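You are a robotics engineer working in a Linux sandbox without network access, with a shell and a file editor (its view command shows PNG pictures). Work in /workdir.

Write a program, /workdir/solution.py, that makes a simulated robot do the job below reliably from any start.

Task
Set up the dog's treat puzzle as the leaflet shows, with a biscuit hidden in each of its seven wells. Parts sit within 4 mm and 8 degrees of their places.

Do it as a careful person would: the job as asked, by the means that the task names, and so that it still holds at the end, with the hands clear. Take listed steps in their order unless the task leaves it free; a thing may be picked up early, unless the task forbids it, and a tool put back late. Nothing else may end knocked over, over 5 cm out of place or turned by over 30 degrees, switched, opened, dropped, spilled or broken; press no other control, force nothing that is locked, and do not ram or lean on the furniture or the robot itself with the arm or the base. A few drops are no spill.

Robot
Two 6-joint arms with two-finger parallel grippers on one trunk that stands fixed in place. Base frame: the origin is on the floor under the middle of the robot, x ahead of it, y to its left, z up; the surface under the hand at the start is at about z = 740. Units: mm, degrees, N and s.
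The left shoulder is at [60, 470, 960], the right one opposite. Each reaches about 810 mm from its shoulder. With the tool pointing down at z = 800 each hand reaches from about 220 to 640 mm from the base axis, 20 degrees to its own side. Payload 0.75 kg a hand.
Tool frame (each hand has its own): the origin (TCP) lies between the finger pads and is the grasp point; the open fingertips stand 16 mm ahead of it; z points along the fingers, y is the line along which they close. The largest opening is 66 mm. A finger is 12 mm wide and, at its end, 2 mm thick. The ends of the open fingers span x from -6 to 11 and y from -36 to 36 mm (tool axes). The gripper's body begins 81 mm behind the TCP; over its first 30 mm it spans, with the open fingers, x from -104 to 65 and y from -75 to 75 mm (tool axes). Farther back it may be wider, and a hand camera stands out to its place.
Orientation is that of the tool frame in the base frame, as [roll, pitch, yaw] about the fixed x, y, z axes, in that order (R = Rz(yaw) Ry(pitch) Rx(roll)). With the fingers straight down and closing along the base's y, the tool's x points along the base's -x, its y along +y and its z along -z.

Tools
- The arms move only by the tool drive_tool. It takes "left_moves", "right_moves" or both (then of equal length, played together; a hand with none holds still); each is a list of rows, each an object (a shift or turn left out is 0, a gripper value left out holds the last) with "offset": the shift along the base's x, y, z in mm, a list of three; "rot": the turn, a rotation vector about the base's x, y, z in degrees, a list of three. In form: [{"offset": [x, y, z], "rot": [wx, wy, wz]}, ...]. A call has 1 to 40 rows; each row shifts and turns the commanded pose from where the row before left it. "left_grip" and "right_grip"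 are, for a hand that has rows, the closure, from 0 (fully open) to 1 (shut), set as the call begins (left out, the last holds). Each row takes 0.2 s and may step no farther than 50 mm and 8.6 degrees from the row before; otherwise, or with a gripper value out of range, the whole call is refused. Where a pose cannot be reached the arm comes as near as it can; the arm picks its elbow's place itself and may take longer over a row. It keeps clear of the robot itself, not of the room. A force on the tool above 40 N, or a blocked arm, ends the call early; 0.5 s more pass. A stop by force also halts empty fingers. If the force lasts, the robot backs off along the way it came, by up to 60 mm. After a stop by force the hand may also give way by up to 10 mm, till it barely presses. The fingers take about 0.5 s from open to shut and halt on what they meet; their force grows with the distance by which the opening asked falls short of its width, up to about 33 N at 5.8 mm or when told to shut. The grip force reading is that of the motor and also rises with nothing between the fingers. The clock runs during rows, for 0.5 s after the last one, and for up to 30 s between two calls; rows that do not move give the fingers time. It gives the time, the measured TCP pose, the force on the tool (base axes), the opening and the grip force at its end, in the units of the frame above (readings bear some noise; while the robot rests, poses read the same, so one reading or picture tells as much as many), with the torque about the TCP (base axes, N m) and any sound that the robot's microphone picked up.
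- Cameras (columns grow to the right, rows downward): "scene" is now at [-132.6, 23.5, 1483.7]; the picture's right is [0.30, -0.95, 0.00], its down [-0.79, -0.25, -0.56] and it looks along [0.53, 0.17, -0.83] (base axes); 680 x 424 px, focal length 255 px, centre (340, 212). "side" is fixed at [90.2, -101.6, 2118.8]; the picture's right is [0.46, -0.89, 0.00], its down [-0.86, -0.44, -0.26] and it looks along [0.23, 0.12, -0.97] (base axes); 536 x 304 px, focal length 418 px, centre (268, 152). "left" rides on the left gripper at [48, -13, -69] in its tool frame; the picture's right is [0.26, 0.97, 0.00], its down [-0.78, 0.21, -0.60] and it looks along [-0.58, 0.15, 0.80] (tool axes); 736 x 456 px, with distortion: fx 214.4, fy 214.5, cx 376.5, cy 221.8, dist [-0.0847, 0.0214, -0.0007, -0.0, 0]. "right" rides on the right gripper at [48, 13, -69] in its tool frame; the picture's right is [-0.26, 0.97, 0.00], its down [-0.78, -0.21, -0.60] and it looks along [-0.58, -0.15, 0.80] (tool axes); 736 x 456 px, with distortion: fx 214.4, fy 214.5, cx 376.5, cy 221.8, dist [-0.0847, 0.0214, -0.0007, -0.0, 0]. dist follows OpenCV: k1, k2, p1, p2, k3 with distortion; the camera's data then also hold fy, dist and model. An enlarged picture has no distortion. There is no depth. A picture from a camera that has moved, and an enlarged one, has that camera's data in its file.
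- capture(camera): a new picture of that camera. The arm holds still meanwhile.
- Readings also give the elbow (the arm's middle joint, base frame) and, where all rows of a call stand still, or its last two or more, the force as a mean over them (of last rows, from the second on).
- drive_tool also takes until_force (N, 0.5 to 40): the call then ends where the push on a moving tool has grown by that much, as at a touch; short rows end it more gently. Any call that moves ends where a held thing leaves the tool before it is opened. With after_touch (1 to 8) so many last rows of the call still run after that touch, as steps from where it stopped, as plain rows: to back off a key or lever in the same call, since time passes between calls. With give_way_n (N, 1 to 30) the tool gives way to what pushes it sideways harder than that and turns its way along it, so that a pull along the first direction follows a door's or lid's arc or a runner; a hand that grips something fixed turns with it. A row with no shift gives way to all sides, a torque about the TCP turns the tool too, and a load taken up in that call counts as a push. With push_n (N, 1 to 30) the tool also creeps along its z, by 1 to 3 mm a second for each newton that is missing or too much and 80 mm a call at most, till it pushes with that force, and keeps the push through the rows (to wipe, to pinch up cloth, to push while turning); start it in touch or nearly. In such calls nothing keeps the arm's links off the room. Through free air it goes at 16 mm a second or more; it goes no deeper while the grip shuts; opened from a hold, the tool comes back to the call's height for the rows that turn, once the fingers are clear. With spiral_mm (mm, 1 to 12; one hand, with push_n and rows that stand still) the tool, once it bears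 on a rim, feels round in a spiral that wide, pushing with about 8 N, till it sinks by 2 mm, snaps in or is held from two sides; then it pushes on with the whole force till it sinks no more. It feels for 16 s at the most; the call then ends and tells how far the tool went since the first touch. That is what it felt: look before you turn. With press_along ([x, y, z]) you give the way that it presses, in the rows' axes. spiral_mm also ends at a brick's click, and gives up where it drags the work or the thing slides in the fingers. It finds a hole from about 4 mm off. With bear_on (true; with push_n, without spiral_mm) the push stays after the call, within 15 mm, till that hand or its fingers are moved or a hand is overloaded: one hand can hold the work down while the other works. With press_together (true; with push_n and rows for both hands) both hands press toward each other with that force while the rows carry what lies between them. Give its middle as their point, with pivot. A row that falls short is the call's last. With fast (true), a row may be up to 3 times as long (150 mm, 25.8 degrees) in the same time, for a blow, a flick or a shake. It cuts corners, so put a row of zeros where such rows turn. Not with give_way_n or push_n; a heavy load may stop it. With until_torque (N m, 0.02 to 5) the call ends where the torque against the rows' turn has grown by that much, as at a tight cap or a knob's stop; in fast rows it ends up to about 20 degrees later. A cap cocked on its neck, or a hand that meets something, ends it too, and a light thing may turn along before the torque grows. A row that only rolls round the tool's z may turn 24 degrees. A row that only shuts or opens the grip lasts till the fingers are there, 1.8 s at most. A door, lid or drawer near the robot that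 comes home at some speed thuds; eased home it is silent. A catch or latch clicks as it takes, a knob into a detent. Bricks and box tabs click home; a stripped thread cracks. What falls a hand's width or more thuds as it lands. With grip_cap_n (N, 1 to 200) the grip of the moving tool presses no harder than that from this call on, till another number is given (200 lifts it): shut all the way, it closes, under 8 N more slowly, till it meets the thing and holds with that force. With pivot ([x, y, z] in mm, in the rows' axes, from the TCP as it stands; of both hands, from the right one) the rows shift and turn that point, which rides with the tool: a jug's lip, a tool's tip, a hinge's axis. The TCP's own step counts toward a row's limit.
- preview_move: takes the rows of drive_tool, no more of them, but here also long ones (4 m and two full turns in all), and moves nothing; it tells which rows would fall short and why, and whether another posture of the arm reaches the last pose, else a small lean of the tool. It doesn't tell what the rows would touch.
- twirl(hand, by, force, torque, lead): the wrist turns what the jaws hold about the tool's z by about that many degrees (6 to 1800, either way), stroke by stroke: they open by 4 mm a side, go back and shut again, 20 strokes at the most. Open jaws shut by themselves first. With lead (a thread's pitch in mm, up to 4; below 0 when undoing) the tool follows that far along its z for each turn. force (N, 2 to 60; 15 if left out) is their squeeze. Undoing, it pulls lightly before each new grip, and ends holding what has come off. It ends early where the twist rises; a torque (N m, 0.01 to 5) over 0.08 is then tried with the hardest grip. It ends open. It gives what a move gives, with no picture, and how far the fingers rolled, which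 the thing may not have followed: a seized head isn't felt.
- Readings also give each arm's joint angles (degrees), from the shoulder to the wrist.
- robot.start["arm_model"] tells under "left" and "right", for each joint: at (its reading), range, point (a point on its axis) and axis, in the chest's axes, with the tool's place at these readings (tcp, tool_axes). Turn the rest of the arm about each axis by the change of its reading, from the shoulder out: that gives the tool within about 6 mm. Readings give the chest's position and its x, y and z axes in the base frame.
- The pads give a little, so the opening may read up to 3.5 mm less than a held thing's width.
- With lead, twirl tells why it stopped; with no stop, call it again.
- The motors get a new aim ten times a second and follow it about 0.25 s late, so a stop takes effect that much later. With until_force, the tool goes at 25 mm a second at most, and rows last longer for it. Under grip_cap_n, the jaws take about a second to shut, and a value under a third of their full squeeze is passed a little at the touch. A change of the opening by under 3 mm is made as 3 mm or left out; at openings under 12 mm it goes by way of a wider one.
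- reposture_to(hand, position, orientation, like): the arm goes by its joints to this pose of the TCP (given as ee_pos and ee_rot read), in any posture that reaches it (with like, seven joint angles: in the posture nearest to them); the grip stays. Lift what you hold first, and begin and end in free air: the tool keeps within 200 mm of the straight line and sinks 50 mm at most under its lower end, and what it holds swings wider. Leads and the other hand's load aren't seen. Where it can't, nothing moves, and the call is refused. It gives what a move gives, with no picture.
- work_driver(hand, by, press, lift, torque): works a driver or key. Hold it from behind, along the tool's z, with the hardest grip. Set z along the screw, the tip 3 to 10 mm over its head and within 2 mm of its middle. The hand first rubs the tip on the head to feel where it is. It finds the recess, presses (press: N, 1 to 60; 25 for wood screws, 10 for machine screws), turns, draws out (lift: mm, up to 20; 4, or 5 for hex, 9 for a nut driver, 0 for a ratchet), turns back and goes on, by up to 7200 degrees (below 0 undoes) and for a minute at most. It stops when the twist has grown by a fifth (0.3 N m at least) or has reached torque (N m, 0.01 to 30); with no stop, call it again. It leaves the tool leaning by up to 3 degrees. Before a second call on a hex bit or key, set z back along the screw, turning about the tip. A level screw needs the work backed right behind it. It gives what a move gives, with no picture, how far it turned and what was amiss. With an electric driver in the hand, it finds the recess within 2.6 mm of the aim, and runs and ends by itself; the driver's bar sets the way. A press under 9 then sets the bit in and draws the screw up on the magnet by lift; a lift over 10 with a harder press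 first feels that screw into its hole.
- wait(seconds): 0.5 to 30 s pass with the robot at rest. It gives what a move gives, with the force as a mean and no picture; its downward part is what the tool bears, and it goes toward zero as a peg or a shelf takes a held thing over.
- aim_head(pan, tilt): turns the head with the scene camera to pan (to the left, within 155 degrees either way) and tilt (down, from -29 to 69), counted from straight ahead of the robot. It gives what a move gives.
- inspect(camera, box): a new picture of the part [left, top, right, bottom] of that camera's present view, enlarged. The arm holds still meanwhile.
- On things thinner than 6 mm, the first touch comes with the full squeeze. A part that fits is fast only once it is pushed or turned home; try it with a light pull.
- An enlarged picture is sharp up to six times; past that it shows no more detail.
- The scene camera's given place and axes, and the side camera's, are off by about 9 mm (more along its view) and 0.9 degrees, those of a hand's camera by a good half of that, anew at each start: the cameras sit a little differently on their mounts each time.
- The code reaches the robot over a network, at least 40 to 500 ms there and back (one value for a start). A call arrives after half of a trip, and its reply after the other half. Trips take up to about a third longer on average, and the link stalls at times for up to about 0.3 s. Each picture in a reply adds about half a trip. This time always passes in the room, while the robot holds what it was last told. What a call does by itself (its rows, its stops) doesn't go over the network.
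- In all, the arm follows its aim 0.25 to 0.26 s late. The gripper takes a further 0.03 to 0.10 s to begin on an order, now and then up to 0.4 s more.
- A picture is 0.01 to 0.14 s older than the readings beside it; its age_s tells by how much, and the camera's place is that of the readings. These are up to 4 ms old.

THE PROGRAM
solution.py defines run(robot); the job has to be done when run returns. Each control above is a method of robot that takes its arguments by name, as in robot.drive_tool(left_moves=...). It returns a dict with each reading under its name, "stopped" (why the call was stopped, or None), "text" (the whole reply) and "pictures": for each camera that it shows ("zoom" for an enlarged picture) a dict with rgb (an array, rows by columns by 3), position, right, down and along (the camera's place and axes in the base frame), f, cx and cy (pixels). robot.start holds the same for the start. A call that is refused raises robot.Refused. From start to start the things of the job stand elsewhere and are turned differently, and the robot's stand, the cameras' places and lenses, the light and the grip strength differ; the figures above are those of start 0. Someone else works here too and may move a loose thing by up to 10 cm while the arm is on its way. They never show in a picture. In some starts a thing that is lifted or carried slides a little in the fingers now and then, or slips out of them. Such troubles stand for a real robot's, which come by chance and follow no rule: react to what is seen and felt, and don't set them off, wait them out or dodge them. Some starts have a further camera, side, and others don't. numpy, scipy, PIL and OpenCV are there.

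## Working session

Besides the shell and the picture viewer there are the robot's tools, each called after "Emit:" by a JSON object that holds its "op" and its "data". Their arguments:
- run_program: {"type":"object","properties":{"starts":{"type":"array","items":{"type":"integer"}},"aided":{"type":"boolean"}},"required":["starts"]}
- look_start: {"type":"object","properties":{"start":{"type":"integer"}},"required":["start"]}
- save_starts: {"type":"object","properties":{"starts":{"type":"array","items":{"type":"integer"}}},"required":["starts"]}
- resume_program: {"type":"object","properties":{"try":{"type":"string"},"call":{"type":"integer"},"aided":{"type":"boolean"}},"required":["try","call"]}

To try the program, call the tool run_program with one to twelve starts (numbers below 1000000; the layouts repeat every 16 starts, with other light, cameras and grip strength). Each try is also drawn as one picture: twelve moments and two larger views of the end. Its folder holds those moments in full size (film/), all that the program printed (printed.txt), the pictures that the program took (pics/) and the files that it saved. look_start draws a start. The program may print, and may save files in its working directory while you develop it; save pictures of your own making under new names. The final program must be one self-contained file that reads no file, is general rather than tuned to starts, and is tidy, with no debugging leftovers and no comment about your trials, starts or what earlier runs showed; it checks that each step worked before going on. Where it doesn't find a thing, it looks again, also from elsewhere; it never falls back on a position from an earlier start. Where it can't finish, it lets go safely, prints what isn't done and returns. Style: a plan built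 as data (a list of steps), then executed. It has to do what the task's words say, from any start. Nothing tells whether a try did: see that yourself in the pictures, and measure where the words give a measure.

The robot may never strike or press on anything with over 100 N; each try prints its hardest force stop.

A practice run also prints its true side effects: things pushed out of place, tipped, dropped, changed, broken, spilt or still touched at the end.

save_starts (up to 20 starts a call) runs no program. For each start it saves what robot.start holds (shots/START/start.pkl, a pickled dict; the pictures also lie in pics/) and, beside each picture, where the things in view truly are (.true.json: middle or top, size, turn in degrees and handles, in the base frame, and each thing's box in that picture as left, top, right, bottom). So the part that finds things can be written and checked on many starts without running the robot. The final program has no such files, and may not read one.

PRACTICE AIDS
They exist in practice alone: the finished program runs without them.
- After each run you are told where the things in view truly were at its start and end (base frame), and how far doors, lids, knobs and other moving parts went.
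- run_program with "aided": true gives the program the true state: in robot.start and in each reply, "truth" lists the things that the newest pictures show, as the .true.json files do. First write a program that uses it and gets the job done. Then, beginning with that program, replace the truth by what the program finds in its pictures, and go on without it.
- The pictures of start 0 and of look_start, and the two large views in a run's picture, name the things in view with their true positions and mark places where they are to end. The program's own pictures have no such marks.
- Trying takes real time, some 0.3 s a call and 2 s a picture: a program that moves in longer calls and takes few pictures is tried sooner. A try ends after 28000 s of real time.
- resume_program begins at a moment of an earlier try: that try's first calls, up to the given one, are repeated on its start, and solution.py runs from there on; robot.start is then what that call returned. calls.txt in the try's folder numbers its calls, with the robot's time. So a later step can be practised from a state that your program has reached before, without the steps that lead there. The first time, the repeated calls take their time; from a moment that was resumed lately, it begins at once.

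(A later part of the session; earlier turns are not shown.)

```bash
cd /workdir && cat src/10_geometry* src/20_shapes*
```

```text
import itertools
from collections import Counter
from contextlib import suppress
from dataclasses import dataclass
from functools import cached_property, lru_cache

import cv2
import numpy as np
from scipy.spatial.transform import Rotation

# ---------------------------------------------------------------- rigid motions
# Poses are 4 x 4 matrices in mm. A small motion is six numbers: a rotation
# vector (radians), then a shift, both in the axes of the thing that moves.

DEG = np.pi / 180
UP = np.array([0.0, 0.0, 1.0])
TABLE = 740.0


def pose(position=(0, 0, 0), rotation=np.eye(3)):
    T = np.zeros(np.broadcast_shapes(np.shape(position)[:-1], np.shape(rotation)[:-2]) + (4, 4))
    T[..., :3, :3], T[..., :3, 3], T[..., 3, 3] = rotation, position, 1
    return T


def turn_about(axis, degrees):
    i, j = (axis + 1) % 3, (axis + 2) % 3
    c, s = np.cos(degrees * DEG), np.sin(degrees * DEG)
    R = np.zeros(np.shape(degrees) + (3, 3))
    R[..., axis, axis], R[..., i, i], R[..., j, j], R[..., j, i], R[..., i, j] = 1, c, c, s, -s
    return R


def rot_y(degrees):
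    return turn_about(1, degrees)


def rot_z(degrees):
    return turn_about(2, degrees)


def inv(T):
    return pose(-T[:3, :3].T @ T[:3, 3], T[:3, :3].T)


def apply(T, points):
    if T.ndim > 2:
        return points @ T[:, :3, :3].transpose(0, 2, 1) + T[:, None, :3, 3]
    return np.asarray(points, float) @ T[:3, :3].T + T[:3, 3]


def motion(x):
    return pose(x[3:], Rotation.from_rotvec(x[:3]).as_matrix())


def motion_of(T):
    return np.r_[Rotation.from_matrix(T[:3, :3]).as_rotvec(), T[:3, 3]]


def raised(T, height):
    return pose(UP * height) @ T


def spun(T, degrees):
    """The pose turned about its own z."""
    return T @ pose(rotation=rot_z(degrees))


def norm(v):
    return float(np.linalg.norm(v))


def unit(v):
    return v / (np.linalg.norm(v, axis=-1, keepdims=True) + 1e-12)


def wrap(degrees, period=360):
    return (degrees + period / 2) % period - period / 2


def yaw_of(T):
    return np.arctan2(T[1, 0] - T[0, 1], T[0, 0] + T[1, 1]) / DEG


def lean_of(T):
    return np.arccos(np.clip(T[2, 2], -1, 1)) / DEG


def spread(turn, shift, frame=None):
    """Covariance of a small motion (degrees, mm) about a frame given in the mover's axes."""
    cov = np.diag(np.r_[np.broadcast_to(turn, 3) * DEG, np.broadcast_to(shift, 3)] ** 2)
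    return cov if frame is None else adjoint(frame) @ cov @ adjoint(frame).T


def adjoint(T):
    R = T[:3, :3]
    return np.block([[R, np.zeros((3, 3))], [np.cross(T[:3, 3], R.T).T, R]])


# ---------------------------------------------------------------- the things' shapes
# An edge point is a row: place (3), direction (3, anticlockwise round what it
# bounds as the camera sees it) and the number of the cue in which it shows.

COLOUR, LIGHT, CREASE, DOT = range(4)    # a crease shows as a step in light either way


def segment(a, b, cue, spacing=3.0):
    a, b = np.array(a, float), np.array(b, float)
    count = max(int(round(norm(b - a) / spacing)), 1)
    places = a + (np.arange(count)[:, None] + 0.5) / count * (b - a)
    return np.c_[places, np.tile(unit(b - a), (count, 1)), np.full(count, cue)]


def chain(corners, z, cue, spacing=3.0):
    return np.vstack([segment((*a, z), (*b, z), cue, spacing) for a, b in zip(corners, corners[1:])])


def circle(x, y, z, radius, cue=0, count=40, hole=False):
    angle = (np.arange(count) + 0.5) / count * 2 * np.pi
    out = np.c_[np.cos(angle), np.sin(angle), np.zeros(count)]
    return np.c_[(x, y, z) + radius * out, np.cross(UP, out) * (-1 if hole else 1), np.full(count, cue)]


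def turned(profile, x=0.0, y=0.0, count=40):
    """The corners of a round convex solid from its (radius, height) profile."""
    return np.vstack([circle(x, y, z, radius, count=count)[:, :3] for radius, z in profile])


def box(half_x, half_y, low, high, bevel=0.0):
    signs = np.array(list(itertools.product((-1, 1), repeat=3)))
    half = np.array([half_x, half_y, (high - low) / 2])
    return np.vstack([signs * (half - bevel * (1 - axis)) for axis in np.eye(3)]) + UP * (high + low) / 2


class Board:
    """The puzzle board: x runs along the track to its open end, y from the track to the ringed wells."""

    HALF = (130.0, 88.0)
    DECK, WALL, LIP, RING, WELL_FLOOR = 27.0, 33.9, 37.9, 34.4, 9.7
    TRACK_Y, RING_Y = -43.0, 46.0
    TRACK_WELLS = [(x, -43.0) for x in (-81.0, -27.0, 27.0)]
    RING_WELLS = [(x, 46.0) for x in (-96.0, -32.0, 32.0, 96.0)]
    INNER, OUTER, LIP_END, LIP_GAP = (108.4, 29.0), (119.7, 38.8), 51.8, 22.1
    ENTRY = (80.3, -43.0)

    def __init__(self):
        (x, y), (xi, yi), (xo, yo), end, gap = self.HALF, self.INNER, self.OUTER, self.LIP_END, self.LIP_GAP
        track = [chain([(-xo, gap), (end, gap), (end, yo), (-xo, yo), (-xo, gap)], self.LIP, LIGHT),
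                 chain([(-xo, -yo), (end, -yo), (end, -gap), (-xo, -gap), (-xo, -yo)], self.LIP, LIGHT),
                 chain([(end, -yo), (xo, -yo), (xo, yo), (end, yo)], self.WALL, LIGHT),
                 chain([(end, yi), (xi, yi), (xi, -yi), (end, -yi)], self.WALL, LIGHT),
                 chain([(-xo, gap), (-xo, -gap)], self.WALL, LIGHT),
                 chain([(-xi, -gap), (-xi, gap)], self.WALL, LIGHT)]
        rows = [np.vstack(track) + np.r_[0, self.TRACK_Y, np.zeros(5)],
                chain([(-x, -y), (x, -y), (x, y), (-x, y), (-x, -y)], self.DECK, COLOUR, 4.0)]
        for well in self.TRACK_WELLS + self.RING_WELLS:
            rows += [circle(*well, self.DECK - 2, 14.4, LIGHT, 30, hole=True),
                     circle(*well, self.WELL_FLOOR, 14.4, LIGHT, 16)]
        for well in self.RING_WELLS:
            rows += [circle(*well, self.RING, 28.0, LIGHT, 48),
                     circle(*well, self.RING, 24.8, LIGHT, 24, hole=True),
                     circle(*well, self.RING - 2.8, 23.0, LIGHT, 36, hole=True)]
        self.rows, self.eye, self.in_sight = np.vstack(rows), np.zeros(3), None
        self.solids = [box(*self.HALF, 0, self.LIP)]

    @classmethod
    def height(cls, x, y):
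        off = np.abs(y - cls.TRACK_Y)
        z = np.where((np.abs(x) < cls.HALF[0]) & (np.abs(y) < cls.HALF[1]), cls.DECK, 0.0)
        frame = (np.abs(x) < cls.OUTER[0]) & (off < cls.OUTER[1])
        z = np.where(frame & ((np.abs(x) > cls.INNER[0]) | (off > cls.INNER[1])), cls.WALL, z)
        z = np.where(frame & (x < cls.LIP_END) & (off > cls.LIP_GAP), cls.LIP, z)
        to_track = np.hypot(x + 27 - 54 * np.clip(np.round((x + 27) / 54), -1, 1), off)
        to_ring = np.hypot(x - 32 - 64 * np.clip(np.round((x - 32) / 64), -2, 1), y - cls.RING_Y)
        to_well = np.minimum(to_track, to_ring)
        z = np.where(to_well < 16.4, np.where(to_well < 14.4, cls.WELL_FLOOR, cls.DECK - 16.4 + to_well), z)
        return np.where((to_ring > 23) & (to_ring < 28), cls.RING - 1.55 * np.clip(24.8 - to_ring, 0, None), z)

    @classmethod
    def shows(cls, points, eye):
        """Which of the points the board itself does not hide from the eye."""
        reach = np.r_[np.arange(1.5, 30, 1.5), np.arange(30, 110, 3.0)]
        ray = points[:, None] + unit(eye - points)[:, None] * reach[:, None]
        return (cls.height(ray[..., 0], ray[..., 1]) < ray[..., 2] + 0.3).all(1)

    def edges(self, eye):
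        if self.in_sight is None or norm(eye - self.eye) > 0.03 * norm(eye):
            self.eye, self.in_sight = eye, self.rows[self.shows(self.rows[:, :3], eye)]
        return self.in_sight

    @staticmethod
    def cues(view):
        return [-view.tint.sum(2) / 1.4, view.light]


def outline(solids, eye, spacing):
    """Edge points on the outline of some convex solids, as the eye sees them."""
    to_middle = solids[0].mean(0) - eye
    ahead = unit(to_middle)
    right = unit(np.cross(ahead, np.eye(3)[np.abs(ahead).argmin()]))
    axes = np.array([right, np.cross(ahead, right), ahead]).T

    def flat(points):
        local = (points - eye) @ axes
        return local[:, :2] / np.maximum(local[:, 2:], 1) * norm(to_middle)

    rims = [solid[cv2.convexHull(np.float32(flat(solid)), clockwise=True, returnPoints=False)[:, 0]]
            for solid in solids]
    rows = []
    for rim in rims:
        sides = np.roll(rim, -1, 0) - rim
        ends = np.cumsum(np.linalg.norm(sides, axis=1))
        at = np.arange(0.5 * spacing, ends[-1], spacing)
        j = np.searchsorted(ends, at)
        places = rim[j] + sides[j] - unit(sides[j]) * (ends[j] - at)[:, None]
        free = np.ones(len(at), bool)
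        for other in (flat(r) for r in rims if r is not rim):
            along, to = unit(np.roll(other, -1, 0) - other), flat(places)[:, None] - other
            free &= (along[:, 0] * to[..., 1] - along[:, 1] * to[..., 0]).max(1) > 0.4
        rows.append(np.c_[places, unit(sides[j]), np.full(len(at), COLOUR)][free])
    return np.vstack(rows)


def slab(x_low, x_high, y_low, y_high, z):
    return np.array([[x, y, z] for x in (x_low, x_high) for y in (y_low, y_high)], float)


class Fingers:
    """Both fingers at an opening, in the tool's axes."""

    END = np.array([3.6, 0.0, 15.0])    # midway between their ends

    def __init__(self, gap):
        root = np.r_[slab(-21.2, 21.5, 5.2, 5.2, -43), slab(-14.0, 20.6, 25.0, 25.0, -43)]
        tip = np.r_[slab(-1.5, 7.5, 0, 0, 15), slab(-1.5, 8.7, 0.3, 0.3, 15), root]
        ring = circle(20.5, -56.0, 0, 11.5, count=16)[:, [0, 2, 1]]
        knuckle = np.r_[root, ring + (0, 6, 0), ring + (0, 28, 0)]
        carriage = np.r_[root, slab(-24, 20, 7, 30, -63), slab(-14, 20, 8, 40, -86)]
        self.solids = [(solid + (0, gap / 2, 0)) * (1, side, 1) for solid in (tip, knuckle, carriage) for side in (-1, 1)]

    def edges(self, eye):
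        rows = outline(self.solids[:2], eye, 1.0)
        return rows[rows[:, 2] > -29]

    @staticmethod
    def cues(view):
        return [-view.grey / 150]


class Shape:
    """A loose part as a few convex solids, standing on z = 0."""

    def __init__(self, solids, rests, period=0, marks=(), shaded=0.0):
        self.solids, self.points = solids, np.vstack(solids)
        self.rests = rests      # the leans at which it comes to rest when it tumbles
        self.period = period    # it looks the same after a turn by so many degrees; 0 if it is round
        self.marks = np.vstack([np.zeros((0, 7)), *marks])     # edges on its top
        self.clear = [solid[solid[:, 2] >= shaded] for solid in solids]     # from afar, what is lower is lost in shade
        self.radius, self.height = np.hypot(*self.points[:, :2].T).max(), self.points[:, 2].max()
        self.half_width, self.middle = self.points[:, 0].max(), self.clear[0][:, 2].mean()
        self.tipping = np.arctan2(self.half_width, self.middle) / DEG

    def edges(self, eye):
        places, along, cue = self.marks[:, :3], self.marks[:, 3:6], self.marks[:, 6]
        to_eye, near = unit(eye - places), norm(eye) < 300
        facing = (np.cross(along, UP) * to_eye).sum(1) > 0.1
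        shown = (to_eye[:, 2] > 0.15) & ((cue == DOT) | near & (facing | (cue == LIGHT)))
        return np.vstack([outline(self.solids if near else self.clear, eye, self.radius / 20 + 0.5), self.marks[shown]])


LOBES = list(itertools.product((-5.0, 5.0), (-17.0, 17.0)))
BISCUIT = Shape([turned([(12, 0), (13, 1.4), (13, 13.5), (11.9, 14.9)])], (40, 90),
                marks=[circle(0, 0, 15.1, 5.8, DOT, 32), circle(0, 0, 14.9, 11.9, CREASE, 40)])
CUP = Shape([turned([(22, 0), (22.2, 4), (18, 41.2), (6, 45)])], (96, 180), marks=[circle(0, 0, 41.2, 18, CREASE, 60)])
COVER = Shape([box(26.5, 28, 0, 4.5, 0.8), turned([(10, 4.5), (10, 25.6), (8.6, 27)], count=24)], (129, 180), 180,
              [circle(0, 0, 26.5, 9.4, CREASE, 40, far_half) for far_half in (False, True)])
BONE = Shape([box(26.5, 28, 0, 12.1, 0.8), box(6, 17, 12, 27, 2)]
             + [turned([(7, 12), (7, 26), (5, 28.1)], *lobe, 16) for lobe in LOBES], (100, 136, 180), 180,
             [circle(*lobe, 28.1, 5, LIGHT, 12) for lobe in LOBES], shaded=11)

# Tints are log ratios of red to green and of green to blue, against the board's grey.
TINTS = {"wood": (0.21, 0.31), "mat": (-0.3, 0.07), "grey": (0.03, 0.03), "biscuit": (0.37, 0.54), "dot": (0.62, 0.24),
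         "orange": (0.66, 0.9), "deep orange": (0.72, 1.3), "yellow": (0.15, 0.85), "deep yellow": (0.25, 1.3),
         "red": (1.0, 0.15), "green": (-0.52, 0.7), "blue": (-0.25, -0.38)}


@dataclass
class Kind:
    shape: Shape
    tints: tuple        # the names of those that it shows
    pure: tuple         # the tint that its outline is measured against
    pale: float = 0.0   # how much its brightness counts as well

    def cues(self, view):
        colour = self.pale * np.log(view.grey + 12) - np.hypot(*(view.tint - np.float32(self.pure)).transpose(2, 0, 1))
        return [colour, view.light, view.light, view.tint[..., 0] - view.tint[..., 1]]


KINDS = {"biscuit": Kind(BISCUIT, ("biscuit", "dot"), (0.6, 0.9)),
         "blue": Kind(COVER, ("blue",), (-0.5, -0.9)),
         "red": Kind(COVER, ("red", "dot"), (1.6, 0.15)),
         "yellow": Kind(COVER, ("yellow", "deep yellow"), (0.2, 2.1)),
         "bone": Kind(BONE, ("grey",), (0.08, 0.08), 0.4),
         "green": Kind(CUP, ("green",), (-0.9, 1.0)),
         "orange": Kind(CUP, ("orange", "deep orange"), (0.9, 1.4))}
```

```bash
cd /workdir && cat src/30_vision* src/40_kin* src/45_rig*
```

```text
# ---------------------------------------------------------------- fitting shapes to pictures


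def project(lens, points):
    """Pixels of points given in the camera's axes."""
    depth = np.maximum(points[..., 2], 1e-3)
    x, y = points[..., 0] / depth, points[..., 1] / depth
    if lens.get("dist") is not None:
        k1, k2, p1, p2, k3 = lens["dist"]
        r2 = np.minimum(x * x + y * y, 9.0)
        gain = 1 + r2 * (k1 + r2 * (k2 + r2 * k3))
        x, y = (x * gain + 2 * p1 * x * y + p2 * (r2 + 2 * x * x),
                y * gain + 2 * p2 * x * y + p1 * (r2 + 2 * y * y))
    pixels = np.stack([lens["f"] * x + lens["cx"], lens.get("fy", lens["f"]) * y + lens["cy"]], -1)
    return np.clip(pixels - 0.5, -1e4, 1e4)


def sample(image, pixels):
    pixels = pixels.astype(np.float32)
    return cv2.remap(image, pixels[..., 0], pixels[..., 1], cv2.INTER_LINEAR,
                     borderMode=cv2.BORDER_REPLICATE)


class View:
    """A picture with its lens, the pose given for its camera and what is known to block it."""

    def __init__(self, name, picture, cast=(0, 0)):
        self.name, self.lens = name, picture
        self.rgb = picture["rgb"]
        self.size = np.array(self.rgb.shape[1::-1])
        axes = np.array([picture["right"], picture["down"], picture["along"]]).T
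        self.given = pose(picture["position"], Rotation.from_matrix(axes).as_matrix())
        r, g, b = np.log(np.float32(self.rgb) + 12).transpose(2, 0, 1)
        self.grey = cv2.GaussianBlur(np.float32(self.rgb).mean(2), (0, 0), 0.8)
        self.light = (self.grey + 12) / (cv2.GaussianBlur(self.grey, (0, 0), 7) + 12)
        self.tint = cv2.GaussianBlur(np.dstack([r - g, g - b]), (0, 0), 0.9) - np.float32(cast)
        self.blocked = np.zeros(self.light.shape, bool)

    @cached_property
    def labels(self):
        return np.argmin([np.square(self.tint - np.float32(tint)).sum(2) for tint in TINTS.values()], 0)

    def coloured(self, names):
        return np.isin(self.labels, [list(TINTS).index(name) for name in names])

    def pixels(self, T, points):
        """Pixels of a thing's points; T is its pose in the camera's axes."""
        return project(self.lens, apply(T, points))

    def inside(self, pixels, margin=3):
        return ((pixels > margin) & (pixels < self.size - 1 - margin)).all(-1)

    def silhouette(self, T, solids, grow=0):
        mask = np.zeros(self.light.shape, np.uint8)
        for solid in solids:
            points = apply(T, solid)
            points = points[points[:, 2] > 4]
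            if len(points) < 3:
                continue
            corners = points[cv2.convexHull(np.float32(points[:, :2] / points[:, 2:]), returnPoints=False)[:, 0]]
            steps = np.linspace(0, 1, 6, endpoint=False)[:, None]
            rim = corners[:, None] + steps * (np.roll(corners, -1, 0) - corners)[:, None]
            polygon = np.round(project(self.lens, rim.reshape(-1, 3))).astype(np.int32)
            cv2.fillPoly(mask, [polygon], 1)
        return grown(mask, grow)


def grown(mask, pixels):
    """The mask grown by so many pixels, or shrunk if they are below 0."""
    size = 2 * abs(int(round(pixels))) + 1
    change = cv2.dilate if pixels > 0 else cv2.erode
    return change(mask.astype(np.uint8), cv2.getStructuringElement(cv2.MORPH_ELLIPSE, (size, size))) > 0


@dataclass
class Fit:
    pose: np.ndarray    # of the thing, in the camera's axes
    cov: np.ndarray
    match: float        # share of the edges in sight that were found
    count: int          # edge points in sight


class Tracker:
    """Fits a shape's edges to a view. Each edge names a cue: a picture that is higher on its inner side."""

    BINS = 12

    def __init__(self, view, shape, cues, blocked=None):
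        self.view, self.shape = view, shape
        self.cues = [np.float32(c) for c in cues]
        self.blocked = view.blocked if blocked is None else view.blocked | blocked

    def edges(self, T):
        """The edge points in sight, with their pixels and outward normals."""
        edges = self.shape.edges(inv(T)[:3, 3])
        pixels, normals = self.normals(T, edges)
        keep = self.view.inside(pixels) & (apply(T, edges[:, :3])[:, 2] > 10)
        keep[keep] = ~self.blocked[pixels[keep, 1].astype(int), pixels[keep, 0].astype(int)]
        return edges[keep], pixels[keep], normals[keep]

    def normals(self, T, edges):
        pixels = self.view.pixels(T, edges[:, :3])
        along = unit(self.view.pixels(T, edges[:, :3] + 0.2 * edges[:, 3:6]) - pixels)
        return pixels, np.c_[-along[:, 1], along[:, 0]]

    def steps(self, edges, pixels, normals, window):
        """For each edge point: how far along its normal the likeliest step lies, and how clear it is."""
        s = np.arange(-2.5 * window - 1, 2.5 * window + 1.01, 0.5)
        drop = np.zeros((len(edges), len(s) - 2), np.float32)
        along = np.c_[normals[:, 1], -normals[:, 0]]
        for k, cue in enumerate(self.cues):
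            mine = edges[:, 6] == k
            for side in (-1.5, 0, 1.5) if mine.any() else ():
                line = sample(cue, (pixels + side * along)[mine, None] + normals[mine, None] * s[:, None])
                drop[mine] += (line[:, :-2] - line[:, 2:]) / 3
        drop = np.where(edges[:, 6:] == CREASE, np.abs(drop), drop)
        s, mid = s[2:-2], drop[:, 1:-1]
        peak = (mid >= drop[:, :-2]) & (mid > drop[:, 2:]) & (mid > 0.012)
        merit = np.where(peak, np.sqrt(np.clip(mid, 0, 0.15)) * np.exp(-0.5 * (s / window) ** 2), 0)
        rows, j = np.arange(len(edges)), merit.argmax(1)
        a, b, c = drop[rows, j], drop[rows, j + 1], drop[rows, j + 2]
        offsets = s[j] + np.clip(0.25 * (a - c) / np.minimum(a - 2 * b + c, -1e-9), -0.5, 0.5)
        return offsets, np.where(merit.max(1) > 0, np.clip(b / 0.05, 0, 1), 0)

    def refine(self, T, guess, cov, windows=(3, 2, 1.5, 1, 1)):
        """Robust Gauss-Newton from T, with a prior of that covariance round the guess."""
        prior = np.linalg.inv(cov)
        nudges = np.diag([1e-4] * 3 + [1e-2] * 3)
        for window in windows:
            edges, pixels, normals = self.edges(T)
            if len(edges) < 12:
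                return Fit(T, cov, 0.0, 0)
            offsets, clear = self.steps(edges, pixels, normals, window)
            J = np.array([((self.view.pixels(T @ motion(d), edges[:, :3]) - pixels) * normals).sum(1) / d.sum()
                          for d in nudges]).T
            away, x = motion_of(inv(guess) @ T), np.zeros(6)
            for scale in (1.0, 0.6, 0.4, 0.4):
                w = clear / (1 + ((offsets - J @ x) / (scale * window)) ** 2) / (1.5 * window) ** 2
                information = (J.T * w) @ J + prior
                x = np.linalg.solve(information, (J.T * w) @ offsets - prior @ away)
            T = T @ motion(x)
        found = clear * np.exp(-0.5 * ((offsets - J @ x) / (0.9 * window)) ** 2)
        return Fit(T, np.linalg.inv(information), float(found.mean()), len(edges))

    def fields(self, box, shrink):
        """Thin edges of each cue within the box, sorted by direction."""
        fields = []
        for number, cue in enumerate(self.cues):
            cue = cv2.resize(cue[box], None, fx=1 / shrink, fy=1 / shrink, interpolation=cv2.INTER_AREA)
            gx, gy = (-cv2.Sobel(cue, cv2.CV_32F, *order) / 8 for order in ((1, 0), (0, 1)))
            size = np.hypot(gx, gy) + 1e-9
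            grid, step = np.dstack(np.mgrid[:cue.shape[0], :cue.shape[1]][::-1]), np.dstack([gx, gy]) / size[..., None]
            ridge = (size >= sample(size, grid + step)) & (size > sample(size, grid - step))
            strength = ridge * np.clip((size - 0.008) / 0.04, 0, 1)
            turn = np.arctan2(gy, gx) / (2 * np.pi) * self.BINS
            period = self.BINS / 2 if number == CREASE else self.BINS
            fields += [np.float32(strength * np.clip(1.5 - abs(wrap(turn - k, period)), 0, 1)) for k in range(self.BINS)]
        return fields

    def search(self, guess, cov, tries=1500, keep=4):
        """A coarse search over the prior, narrowing round the best poses; they are then refined."""
        rng = np.random.default_rng(0)
        edges, pixels, normals = self.edges(guess)
        if len(edges) < 12:
            return Fit(guess, cov, 0.0, 0)
        edges = edges[rng.permutation(len(edges))[:220]]
        pixels, normals = self.normals(guess, edges)
        root = np.linalg.cholesky(cov)

        def cast(z):
            x = z @ root.T
            R = guess[:3, :3] @ Rotation.from_rotvec(x[:, :3]).as_matrix()
            return project(self.view.lens, edges[:, :3] @ R.transpose(0, 2, 1) + apply(guess, x[:, 3:])[:, None])

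        z = rng.normal(size=(tries, 6))
        reach = np.median(np.linalg.norm(cast(z[:100]) - pixels, axis=2))
        low = np.clip(pixels.min(0) - 3 * reach - 8, 0, None).astype(int)
        high = np.minimum(pixels.max(0) + 3 * reach + 8, self.view.size).astype(int)
        shrink = 2 if reach > 8 else 1
        fields = self.fields(np.s_[low[1]:high[1], low[0]:high[0]], shrink)
        layer = (edges[:, 6] * self.BINS + np.round(
            np.arctan2(normals[:, 1], normals[:, 0]) / (2 * np.pi) * self.BINS) % self.BINS).astype(int)
        for level, width in enumerate((0.5, 0.35, 0.25, 0.17, 0.11, 0.07)):
            if level % 2 == 0:
                blur = max(0.6 * width * reach / shrink, 1.0)
                near = np.array([np.minimum(cv2.GaussianBlur(f, (0, 0), blur) * 2.5 * blur, 1) for f in fields])
                near[:, [0, -1]] = near[:, :, [0, -1]] = 0
            at = np.clip(((cast(z) + 0.5 - low) / shrink).astype(int), 0, np.array(near.shape[:0:-1]) - 1)
            merit = near[layer, at[..., 1], at[..., 0]].mean(1) - 0.003 * (z * z).sum(1)
            ranked = z[np.argsort(-merit)]
            best = distinct(ranked[:400], 1.6 * width + 0.3, 30 - 4 * level)
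            z = np.r_[best, best[rng.integers(len(best), size=tries)] + 0.8 * width * rng.normal(size=(tries, 6))]
        fits = [self.refine(guess @ motion(root @ b), guess, cov) for b in best[:keep]]
        return max(fits, key=lambda fit: fit.match)


def distinct(ranked, apart, count):
    """The first few rows that lie apart from all those before them."""
    kept = []
    while len(ranked) and len(kept) < count:
        kept.append(ranked[0])
        ranked = ranked[np.linalg.norm(ranked - ranked[0], axis=1) > apart]
    return np.array(kept)


# ---------------------------------------------------------------- the arms

SHOULDERS = {"left": np.array([60.0, 470, 960]), "right": np.array([60.0, -470, 960])}
UPPER_ARM, UPPER_ARM_BEND, FOREARM, HAND_LENGTH = 305.9, 11.31, 300.0, 199.8
FULL_GAP = 66.0


def tool_axes(azimuth, tilt):
    """Fingers down, their tips then swung out by the tilt towards the azimuth; camera underneath."""
    return rot_z(azimuth) @ rot_y(180 - tilt)


def forward(side, q):
    q = np.transpose(q)
    R = rot_z(q[0])
    p = SHOULDERS[side] + (R @ rot_y(q[1] + UPPER_ARM_BEND))[..., 2] * UPPER_ARM
    R = R @ rot_y(q[1] + q[2])
    p = p + R[..., 2] * FOREARM
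    R = R @ rot_z(q[3]) @ rot_y(q[4]) @ rot_z(q[5])
    return pose(p + R[..., 2] * HAND_LENGTH, R)


def wrist_of(T):
    return T[..., :3, 3] - T[..., :3, 2] * HAND_LENGTH


def joints(side, T):
    """Joint angles with the elbow up; beyond reach, those of the straight arm."""
    x, y, z = (wrist_of(T) - SHOULDERS[side]).T
    waist = np.arctan2(y, x) / DEG
    elbow = np.arccos(np.clip((x * x + y * y + z * z - UPPER_ARM ** 2 - FOREARM ** 2) / (2 * UPPER_ARM * FOREARM), -1, 1))
    shoulder = np.arctan2(np.hypot(x, y), z) - np.arctan2(FOREARM * np.sin(elbow), UPPER_ARM + FOREARM * np.cos(elbow))
    M = rot_y(-(shoulder + elbow) / DEG) @ rot_z(-waist) @ T[..., :3, :3]
    return np.stack([waist, shoulder / DEG - UPPER_ARM_BEND, elbow / DEG + UPPER_ARM_BEND,
                     np.arctan2(M[..., 1, 2], M[..., 0, 2]) / DEG, np.arccos(np.clip(M[..., 2, 2], -1, 1)) / DEG,
                     np.arctan2(M[..., 2, 1], -M[..., 2, 0]) / DEG], -1)


def difference(goal, now):
    """Shift (mm) and turn (degrees) from one pose to another, in base axes."""
    turn = Rotation.from_matrix(goal[..., :3, :3] @ np.swapaxes(now[..., :3, :3], -1, -2))
    return np.concatenate([goal[..., :3, 3] - now[..., :3, 3], turn.as_rotvec(degrees=True)], -1)


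def line(A, B):
    """Poses on the straight way from A to B."""
    d = np.linspace(0, 1, 12)[:, None] * difference(B, A)
    return pose(A[:3, 3] + d[:, :3], Rotation.from_rotvec(d[:, 3:], degrees=True).as_matrix() @ A[:3, :3])


def read_pose(reply, side):
    return pose(reply[side + "_ee_pos"], Rotation.from_euler("xyz", reply[side + "_ee_rot"], degrees=True).as_matrix())


class Rig:
    """A Kalman filter for the board's place and the errors of the joints' readings and the cameras' mounts."""

    BOARD = np.s_[0:3]
    MOUNT = {"scene": np.s_[3:9], "left": np.s_[9:15], "right": np.s_[15:21]}
    JOINTS = {"left": np.s_[21:27], "right": np.s_[27:33]}

    def __init__(self, start):
        self.x = np.zeros(33)
        hand_mount, hand_joints = [0.5, 0.5, 0.5, 3, 3, 9], [0.9, 0.9, 1.3, 2, 2, 2]
        self.P = np.diag(np.r_[500, 500, 90, 0.9, 0.9, 0.9, 7, 7, 18, hand_mount, hand_mount, hand_joints, hand_joints] ** 2)
        self.mounts = {side: inv(read_pose(start, side)) @ View(side, start["pictures"][side]).given for side in SHOULDERS}

    @property
    def board(self):
        x, y, yaw = self.x[self.BOARD]
        return pose((x, y, TABLE), rot_z(yaw))

    def suppose_board(self, x, y, yaw):
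        self.x[self.BOARD], self.P[self.BOARD], self.P[:, self.BOARD] = (x, y, yaw), 0, 0
        self.loosen_board(10, 5)

    def loosen_board(self, shift, turn):
        self.P[self.BOARD, self.BOARD] += np.diag([shift, shift, turn]) ** 2

    def error(self, name):
        return motion(self.x[self.MOUNT[name]] * np.repeat([DEG, 1], 3))

    def mount(self, side):
        return self.mounts[side] @ self.error(side)

    def tool(self, side, read):
        return forward(side, joints(side, read) + self.x[self.JOINTS[side]])

    def camera(self, view):
        if view.name not in SHOULDERS:
            return view.given @ self.error(view.name)
        return self.tool(view.name, view.given @ inv(self.mounts[view.name])) @ self.mount(view.name)

    def slope(self, seen):
        """What the function gives now, a pose, and how that moves with the state."""
        x, T = self.x, seen()
        columns = []
        for step in np.eye(len(x)) * 0.01:
            self.x = x + step
            columns.append(motion_of(inv(T) @ seen()) / 0.01)
        self.x = x
        return T, np.array(columns).T

    def expect(self, seen):
        T, H = self.slope(seen)
        return T, H @ self.P @ H.T

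    def learn(self, seen, measured, noise):
        x = self.x
        for _ in range(3):
            T, H = self.slope(seen)
            gain = self.P @ H.T @ np.linalg.inv(H @ self.P @ H.T + noise)
            self.x = x + gain @ (motion_of(inv(T) @ measured) + H @ (self.x - x))
        self.P = self.P - gain @ H @ self.P
        self.P = (self.P + self.P.T) / 2
```

```bash
cd /workdir && cat src/47_arm* src/50_scene*
```

```text
class Setback(Exception):
    """Things are not as expected, so they have to be looked at anew."""


class GivingUp(Exception):
    """The job cannot be finished."""


class Arm:
    """One arm. Its joints stay behind their aim by their sag and their friction, so the aim leads by as much."""

    SCATTER = np.array([0.04, 0.15, 0.25, 0.2, 0.25, 0.15])     # degrees by which a joint misses a short move
    CARE = np.diag([1, 1, 0.6, 0.3, 0.3, 0.2])                  # how much a mm or a degree of a miss counts
    ENDS = pose(Fingers.END)

    def __init__(self, robot, rig, side):
        self.robot, self.rig, self.side = robot, rig, side
        self.note(robot.start)
        self.aim = self.q
        self.way = np.zeros(6)          # the way each joint last turned
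        self.trim = np.zeros((2, 6))    # learnt extra lead, for either way

    def note(self, reply):
        self.read, self.gap = read_pose(reply, self.side), reply[self.side + "_finger_gap"]

    @property
    def q(self):
        return joints(self.side, self.read)

    @property
    def tool(self):
        return self.rig.tool(self.side, self.read)

    def reading(self, T):
        """What the joints read when the tool truly is there."""
        return joints(self.side, T) - self.rig.x[Rig.JOINTS[self.side]]

    def swung(self, T, rise):
        """Where the shoulder alone takes the tool from T when it lifts it by so much."""
        lever = norm((T[:3, 3] - SHOULDERS[self.side])[:2])
        return forward(self.side, joints(self.side, T) - [0, rise / lever / DEG, 0, 0, 0, 0])

    def lead(self, q, way):
        lever = norm((wrist_of(forward(self.side, q)) - SHOULDERS[self.side])[:2])
        sag = np.array([0, -1.8 * lever / 550, -0.2, 0, 0, 0])
        friction = np.array([0.17, 0.22 + lever / 500, 0.36, 0.13, 0.22, 0.15])
        return sag + friction * way + np.where(way > 0, *self.trim)

    def reposture(self, T):
        """Goes to a pose in free air in such a way that the aim is known afterwards."""
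        angles = Rotation.from_matrix(T[:3, :3]).as_euler("xyz", degrees=True)
        like = np.insert(joints(self.side, T), 2, 0)
        self.note(self.robot.reposture_to(hand=self.side, position=T[:3, 3].tolist(), orientation=angles.tolist(), like=like.tolist()))
        self.aim, self.way, self.trim = joints(self.side, T), np.zeros(6), np.zeros((2, 6))

    def send(self, aims, gap=None, **options):
        """Takes the aim through these joint angles."""
        dense = [self.aim]
        for aim in aims:
            d = difference(forward(self.side, aim), forward(self.side, dense[-1]))
            dense += list(np.linspace(dense[-1], aim, int(max(norm(d[:3]) / 45, norm(d[3:]) / 8)) + 2)[1:])
        poses = forward(self.side, np.array(dense))
        rows = [{"offset": d[:3].tolist(), "rot": d[3:].tolist()} for d in difference(poses[1:], poses[:-1])]
        if gap is not None:
            options[self.side + "_grip"] = float(np.clip(1 - gap / FULL_GAP, 0, 1))
        for first in range(0, len(rows), 40):
            reply = self.robot.drive_tool(**{self.side + "_moves": rows[first:first + 40]}, **options)
            self.note(reply)
            if reply["stopped"]:
                self.aim = self.q + self.lead(self.q, self.way)
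                raise Setback(reply["stopped"])
        self.aim = dense[-1]

    def drive(self, stretches, step, free=True, **options):
        """Takes the joints' readings along each stretch in turn. A free arm learns from where it ends."""
        at, aims, turned_at_all = self.q, [self.aim], np.zeros(6, bool)
        for stretch in stretches:
            poses = forward(self.side, stretch)
            d = difference(poses[1:], poses[:-1])
            effort = np.r_[0, np.cumsum(np.maximum(np.linalg.norm(d[:, :3], axis=1) / step, np.linalg.norm(d[:, 3:], axis=1) / 5))]
            eased = (1 - np.cos(np.linspace(0, np.pi, int(1.3 * effort[-1]) + 2)[1:])) / 2 * effort[-1]
            for k, q in enumerate(np.array([np.interp(eased, effort, angles) for angles in stretch.T]).T):
                turning = np.abs(q - at) > 0.02
                self.way = np.where(turning, np.sign(q - at), self.way)
                for goal in (at, q) if k == 0 else (q,):
                    aims.append(np.where(turning, goal + self.lead(goal, self.way), aims[-1]))
                at, turned_at_all = np.where(turning, q, at), turned_at_all | turning
        self.send(aims[1:] + 3 * aims[-1:], **options)
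        if free:
            short = np.clip(at - self.q, -0.8, 0.8) * turned_at_all
            self.trim += (0.6 * short - 0.3 * np.clip(short, -self.SCATTER, self.SCATTER)) * np.where([self.way > 0, self.way < 0], 1, 0.5)

    def follow(self, *stretches, step=30.0, **options):
        self.drive([self.reading(poses) for poses in stretches], step, **options)

    def lift(self, height):
        self.follow(line(self.tool, raised(self.tool, height)), step=12)

    def move(self, goal, at=ENDS, care=CARE, step=8.0, free=True):
        """A short straight move. Joints that would add more error at the given frame than they take away stay still."""
        path = self.reading(line(self.tool, goal))
        change = path[-1] - path[0]
        J = care @ difference(forward(self.side, path[-1] + 0.01 * np.eye(6)) @ at, forward(self.side, path[-1]) @ at).T / 0.01
        choices = []
        for used in np.array(list(itertools.product((0, 1), repeat=6)))[1:]:
            A = J * used
            x = np.linalg.solve(A.T @ A + 0.01 * np.eye(6), A.T @ J @ change + 0.01 * used * change)
            choices.append((norm(J @ (x - change)) ** 2 + norm(A * self.SCATTER) ** 2, x, used))
        _, x, used = min(choices, key=lambda choice: choice[0])
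        self.drive([path[0] + used * (path - path[0] + np.linspace(0, x - change, len(path)))], step, free)

    def miss(self, goal, at=ENDS, care=CARE):
        return norm(care @ difference(goal @ at, self.tool @ at))

    def settle(self, goal, within, at=ENDS, care=CARE, tries=4):
        """Moves, again if need be, till the given frame is within so many mm of where the goal has it."""
        for _ in range(tries):
            if self.miss(goal, at, care) < within:
                break
            self.move(goal, at, care)

    def set_gap(self, gap, **options):
        self.send([self.aim] * 3, gap, **options)

# ---------------------------------------------------------------- what lies where

AREA = np.array([[150.0, -820.0], [1000.0, 820.0]])
MAT_HEIGHT = 7.0
STOCK = {"biscuit": 7, "blue": 1, "red": 1, "yellow": 1, "bone": 1, "green": 2, "orange": 2}


def grid(low, high, cell):
    return np.mgrid[low[0]:high[0]:cell, low[1]:high[1]:cell].transpose(1, 2, 0)


def cells(points, cell):
    """Indices of the points in a map of the area."""
    index = np.clip(points[..., :2] - AREA[0] + cell / 2, 0, AREA[1] - AREA[0] - 1) // cell
    return index[..., 0].astype(int), index[..., 1].astype(int)


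def footprint(points, cell):
    mask = np.zeros(((AREA[1] - AREA[0]) // cell).astype(int), np.uint8)
    return cv2.fillConvexPoly(mask, cv2.convexHull(np.int32(cells(points, cell)[::-1]).T.copy()), 1) > 0


def at_height(places, z):
    return np.concatenate([places, np.broadcast_to(z, places.shape[:-1])[..., None]], -1)


def peaks(score, apart, least, count):
    """Indices of the highest local maxima."""
    found = np.argwhere((score >= cv2.dilate(score, np.ones((apart, apart)))) & (score > least))
    return distinct(found[np.argsort(-score[tuple(found.T)])], apart / 2, count).astype(int)


def mean_over(image, rows, columns=None):
    return cv2.blur(np.float32(image), (int(columns or rows) | 1, int(rows) | 1))


@dataclass(eq=False)
class Part:
    kind: str
    pose: np.ndarray
    score: float = 1.0      # how well it fitted when last seen
    seat: np.ndarray = None     # its pose on the board, once it sits there

    @property
    def shape(self):
        return KINDS[self.kind].shape

    @property
    def centre(self):
        return apply(self.pose, UP * self.shape.middle)

    @property
    def bottom(self):
        return apply(self.pose, self.shape.points)[:, 2].min()

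    @property
    def peak(self):
        return max(apply(self.pose, self.shape.points), key=lambda point: point[2])


def laid(shape, place, rotation):
    """The pose of a shape that is turned so, with its middle over the place and its lowest point as high as that."""
    T = pose(place, rotation) @ pose(-UP * shape.middle)
    return raised(T, place[2] - apply(T, shape.points)[..., 2].min())


class Sheltered:
    """A part's shape without the edges that the board hides."""

    def __init__(self, shape, on_board):
        self.shape, self.on_board = shape, on_board

    def edges(self, eye):
        rows = self.shape.edges(eye)
        if (np.abs(self.on_board[:2, 3]) > np.add(Board.HALF, 80)).any():
            return rows
        return rows[Board.shows(apply(self.on_board, rows[:, :3]) + UP * 0.7, apply(self.on_board, eye))]


class Scene:
    """The board, the parts, the mats and the leaflet, as the cameras have shown them."""

    def __init__(self, rig):
        self.rig = rig
        self.parts = []
        self.casts = {}
        self.leaflet = np.zeros((0, 3))
        self.mats = np.zeros(grid(*AREA, 2).shape[:2], bool)
        self.front = AREA[0, 0]     # of the table
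        self.failures = []          # poses of a hand in which the present step went wrong

    @property
    def loose(self):
        return [part for part in self.parts if part.seat is None]

    @property
    def placed(self):
        return [part for part in self.parts if part.seat is not None]

    def without(self, part):
        return [other for other in self.parts if other is not part]

    def follow_board(self):
        for part in self.placed:
            part.pose = self.rig.board @ part.seat

    def view(self, name, picture, gap=None):
        view = View(name, picture, self.casts.get(name, (0, 0)))
        if gap is not None:
            view.blocked = view.silhouette(inv(self.rig.mount(name)), Fingers(gap).solids, picture["f"] / 80)
        return view

    def onto(self, view, points, *images):
        """Whether the points are in sight, and what the images show there."""
        pixels = view.pixels(inv(self.rig.camera(view)), points)
        in_sight = view.inside(pixels, 0) & (sample(np.float32(view.blocked), pixels) < 0.5)
        return [in_sight] + [sample(np.float32(image), pixels) for image in images]

    def hidden_by(self, view, parts, grow=2):
        to_camera, mask = inv(self.rig.camera(view)), np.zeros_like(view.blocked)
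        for part in parts:
            if view.inside(view.pixels(to_camera, part.centre), -150):
                mask |= view.silhouette(to_camera @ part.pose, part.shape.solids)
        return grown(mask, grow)

    def sight_fingers(self, view, gap):
        def seen():
            return inv(self.rig.mount(view.name))

        guess, cov = self.rig.expect(seen)
        fit = Tracker(view, Fingers(gap), Fingers.cues(view)).search(guess, 1.5 * cov + spread(0.1, 0.3))
        if fit.match > 0.7:
            self.rig.learn(seen, fit.pose, fit.cov + spread(0.2, 0.2))
        return fit.match > 0.7

    def sight_board(self, view, doubts=((0.3, 0.1), (8, 3))):
        """The board's pose as the view has it, or None. It may have shifted and turned by each doubt in turn."""
        def seen():
            return inv(self.rig.camera(view)) @ self.rig.board

        self.follow_board()
        tracker = Tracker(view, Board(), Board.cues(view), self.hidden_by(view, self.parts))
        for doubt in doubts:
            self.rig.loosen_board(*doubt)
            guess, cov = self.rig.expect(seen)
            noise = spread(0.05, 0.5)
            if view.name in SHOULDERS:
                noise = spread(0.2, 0.7, inv(guess) @ inv(self.rig.mount(view.name)))
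            fit = tracker.search(guess, 1.5 * cov + 3 * noise, 3000)
            if fit.match > 0.5 and fit.count > 80:
                self.rig.learn(seen, fit.pose, fit.cov + noise)
                self.follow_board()
                if view.name not in self.casts:
                    deck = view.silhouette(fit.pose, [box(125, 83, 26, Board.DECK)]) & ~tracker.blocked
                    self.casts[view.name] = np.median(view.tint[deck], 0)
                return self.rig.camera(view) @ fit.pose
        return None

    def spot_board(self, view):
        """Likely places of the board, as x, y and yaw: cool grey oblongs on the table."""
        found = []
        for yaw in range(-180, 0, 10):
            frame = pose((*AREA.mean(0), TABLE), rot_z(yaw))
            points = apply(frame, at_height(grid((-850, -850), (850, 850), 5), Board.DECK))
            in_sight, tint, grey = self.onto(view, points, view.tint, view.grey)
            in_sight &= ((points[..., :2] > AREA[0]) & (points[..., :2] < AREA[1])).all(2)
            tint = tint - np.median(tint[in_sight], 0) + TINTS["wood"]
            like = in_sight & (np.hypot(tint[..., 0], tint[..., 1]) < 0.16) & (grey > 0.4 * np.median(grey[in_sight]))
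            score = 1.6 * mean_over(like, 50, 34) - mean_over(like, 66, 52)
            found += [(score[i, j], *points[i, j, :2], yaw) for i, j in peaks(score, 40, 0.5, 3)]
        return distinct(np.array(sorted(found, reverse=True)).reshape(-1, 4)[:, 1:], 150, 3)

    def sight_table(self, view):
        """Notes the front edge of the table, the mats and the leaflet."""
        points = at_height(grid(*AREA, 2), TABLE + 3)
        in_sight, wood, mat, grey, light = self.onto(
            view, points, view.coloured(["wood", "biscuit"]), view.coloured(["mat"]), view.coloured(["grey"]), view.grey)
        usual = np.median(light[in_sight & (wood > 0.5)])
        bare = (in_sight & (wood > 0.5) & (light > 0.55 * usual))[:, np.abs(points[0, :, 1]) < 450]
        self.front = points[np.argmax(bare.mean(1) > 0.6), 0, 0]

        def patches(mask, least):
            contours = cv2.findContours(np.uint8(grown(grown(mask & in_sight, -2), 2)), cv2.RETR_EXTERNAL, cv2.CHAIN_APPROX_SIMPLE)[0]
            return [np.float32(c[:, 0, ::-1] * 2 + AREA[0]) for c in contours if cv2.contourArea(c) * 4 > least]

        self.mats = np.zeros_like(self.mats)
        for patch in patches((mat > 0.5) & (light > 0.4 * usual), 20000):
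            self.mats |= footprint(cv2.boxPoints(cv2.minAreaRect(patch)), 2)
        behind = apply(inv(self.rig.board), points)[..., 1] > Board.HALF[1] + 50
        for patch in sorted(patches(behind & (grey > 0.5) & (light > usual), 20000), key=cv2.contourArea)[-1:]:
            corners = cv2.approxPolyDP(cv2.convexHull(patch), 14, True)[:, 0]
            foot = at_height(np.array(max(zip(corners, np.roll(corners, -1, 0)), key=lambda ends: ends[0][1] - ends[1][1])), TABLE)
            along = unit(foot[1] - foot[0])
            foot, back = foot + np.outer((-15, 15), along), np.cross(UP, along)
            self.leaflet = np.vstack([foot, foot + 130 * back + 280 * UP, foot + 200 * back + 280 * UP, foot + 200 * back])

    def on_board(self, points):
        return (np.abs(apply(inv(self.rig.board), points)[..., :2]) < Board.HALF).all(-1)

    def in_well(self, part):
        return self.on_board(part.centre) and part.bottom < TABLE + Board.DECK - 6

    def floor(self, shape, places):
        """About the height at which a part would stand at these places."""
        points = at_height(places.reshape(-1, 2), TABLE)
        height, on_board = MAT_HEIGHT * mean_over(self.mats, 11)[cells(points, 2)], self.on_board(points)
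        under = apply(inv(self.rig.board), points)[on_board, None] + circle(0, 0, 0, 0.7 * shape.half_width, count=8)[:, :3]
        height[on_board] = Board.height(under[..., 0], under[..., 1]).max(1)
        return TABLE + height.reshape(places.shape[:-1])

    def grounded(self, view, part):
        """A part's distance shows worst, so one that stands flat is moved along the line of sight, nearer to its floor."""
        off, ray = self.floor(part.shape, part.pose[:2, 3]) - part.pose[2, 3], part.centre - self.rig.camera(view)[:3, 3]
        return pose(0.6 * off * ray / ray[2]) @ part.pose if lean_of(part.pose) < 3 and abs(off) < 5 else part.pose

    def tracker(self, view, kind, guess, others):
        eye = self.rig.camera(view)[:3, 3]
        distance = norm(Part(kind, guess).centre - eye)
        in_front = [other for other in others if norm(other.centre - eye) < distance - 5]
        shape = Sheltered(KINDS[kind].shape, inv(self.rig.board) @ guess)
        return Tracker(view, shape, KINDS[kind].cues(view), self.hidden_by(view, in_front))

    def rate(self, tracker, kind, fit):
        """The part where the fit has it, scored by its edges, its colour and how it stands out all round."""
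        view, colour = tracker.view, tracker.cues[COLOUR]
        part = Part(kind, self.rig.camera(view) @ fit.pose, 0.0)
        inside = view.silhouette(fit.pose, part.shape.clear, -1) & ~tracker.blocked
        edges, pixels, normals = tracker.edges(fit.pose)
        beside = (pixels + normals * (2 + 0.05 * np.sqrt(inside.sum())))[None, edges[:, 6] == COLOUR]
        if inside.any() and beside.size:
            fill = view.coloured(KINDS[kind].tints)[inside].mean()
            stands_out = np.clip((np.median(colour[inside]) - sample(colour, beside)) / 0.15, 0, 1).mean()
            framed = view.inside(view.pixels(fit.pose, part.shape.points)).mean()
            part.score = fit.match * np.sqrt(stands_out) * min(fill / 0.6, 1) * min(fit.count / 30, framed / 0.8, 1)
        return part

    def track(self, view, kind, guess, cov, others=()):
        """The part as it is seen near a guessed pose."""
        tracker = self.tracker(view, kind, guess, others)
        return self.rate(tracker, kind, tracker.search(inv(self.rig.camera(view)) @ guess, cov, 800))

    def examine(self, view, kind, place, others):
        """The part standing about there, turned any way, flat or on an edge."""
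        shape, to_camera = KINDS[kind].shape, inv(self.rig.camera(view))
        tracker = self.tracker(view, kind, pose(place), others)
        turn, doubt = 12 if shape.period else 0.01, 2.5 if view.name in SHOULDERS else 1.0
        found = []
        for lean, rise, bonus in ((min(200 / shape.radius, 15), 3.0, 0.0), (0.3, doubt, 0.04)):
            fits = [tracker.search(to_camera @ pose(place, rot_z(yaw)), spread((lean, lean, turn), (7, 7, 2)), 800, 3)
                    for yaw in ((0, 30, 60) if shape.period else (0,))]
            best = inv(to_camera) @ max(fits, key=lambda fit: fit.match).pose
            for quarter in (0, 90) if shape.period else (0,):
                flat = pose((*best[:2, 3], place[2]), rot_z(yaw_of(best) + quarter))
                fit = tracker.refine(to_camera @ spun(best, quarter), to_camera @ flat,
                                     spread((lean, lean, turn), (8, 8, rise)), (3, 2, 1.5, 1, 0.8, 0.8))
                sunk = max(TABLE - 4 - Part(kind, inv(to_camera) @ fit.pose).bottom, 0)
                found.append((fit.match + bonus - 0.04 * sunk, fit))
        return self.rate(tracker, kind, max(found, key=lambda pair: pair[0])[1])

    def examine_tumbled(self, view, kind, place, others):
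        """The part lying about there on its side or on its top."""
        shape, found = KINDS[kind].shape, []

        def near(guess, turn, shift):
            return self.track(view, kind, guess, spread(turn, shift, pose(UP * shape.middle, guess[:3, :3].T)), others)

        for lean, fall, quarter in itertools.product(shape.rests, range(0, 360, 30), (0, 90) if shape.period else (0,)):
            if lean < 180 or fall < max(shape.period / 2, 1):
                found.append(near(laid(shape, place, rot_z(fall) @ rot_y(lean) @ rot_z(quarter)), (7, 7, 12), (8, 8, 2.5)))
        found = [near(part.pose, 3, 1.5) for part in sorted(found, key=lambda part: -part.score)[:4]]
        return max(found, key=lambda part: part.score)

    def find(self, view, low, high, tumbled=None):
        """The loose parts that the view shows within these bounds; those of one kind may have tumbled."""
        places = at_height(grid(low, high, 10), TABLE)
        places = places[self.onto(view, places)[0]][:, :2]
        if not len(places):
            return []
        places = grid(places.min(0) - 50, places.max(0) + 50, 2)
        found, placed = [], self.placed
        to_camera = inv(self.rig.camera(view))
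        taken = self.hidden_by(view, placed) | view.silhouette(to_camera, [self.leaflet])
        board = view.silhouette(to_camera @ self.rig.board, [box(*Board.HALF, 0, Board.LIP)], 2)
        for name, kind in KINDS.items():
            size, floor = kind.shape.half_width, self.floor(kind.shape, places)
            in_sight, fill, colour = self.onto(view, at_height(places, floor + kind.shape.middle),
                                               view.coloured(kind.tints) & ~taken, kind.cues(view)[COLOUR])
            inner, outer = (mean_over(colour * in_sight, k * size) / (mean_over(in_sight, k * size) + 1e-3) for k in (0.7, 2))
            score = mean_over(fill * in_sight, 0.7 * size) * np.tanh((inner - outer) / 0.3)
            score *= ((places > low) & (places < high)).all(2)
            for i, j in peaks(np.float32(score), int(1.6 * size), 0.15, STOCK[name] + 4):
                place = np.r_[places[i, j], floor[i, j]]
                found.append(self.examine(view, name, place, placed))
                if name == tumbled and found[-1].score < 0.72:
                    other = self.examine_tumbled(view, name, place, placed)
                    found[-1] = other if other.score > max(found[-1].score + 0.1, 0.55) else found[-1]
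                if kind.pale and self.onto(view, found[-1].centre[None, None], board)[1] > 0.5:
                    found[-1].score *= 0.6
        return [part for part in found if part.score > 0.45]

    def add(self, found):
        """Takes in sightings, the best first, unless their place is taken or all of their kind are known."""
        for part in sorted(found, key=lambda part: -part.score):
            if sum(other.kind == part.kind for other in self.parts) < STOCK[part.kind] and not any(
                    norm((other.centre - part.centre)[:2]) < 0.7 * (other.shape.half_width + part.shape.half_width)
                    for other in self.loose):
                self.parts.append(part)

    def update(self, found, wanted):
        """Takes in sightings from nearby. Tells whether the wanted part was among them."""
        stale = self.loose
        for reach in (25, 130):
            for part in sorted(found, key=lambda part: -part.score):
                like = [old for old in stale if old.kind == part.kind and norm(old.centre - part.centre) < reach]
                if like and (reach == 25 or wanted in like):
                    old = min(like, key=lambda old: norm(old.centre - part.centre)) if reach == 25 else wanted
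                    if old is wanted or part.score > 0.6:
                        old.pose, old.score = part.pose, part.score
                    stale.remove(old)
                    found = [other for other in found if norm(other.centre - part.centre) > 15]
        self.add([part for part in found if part.score > 0.6])
        return wanted not in stale
```

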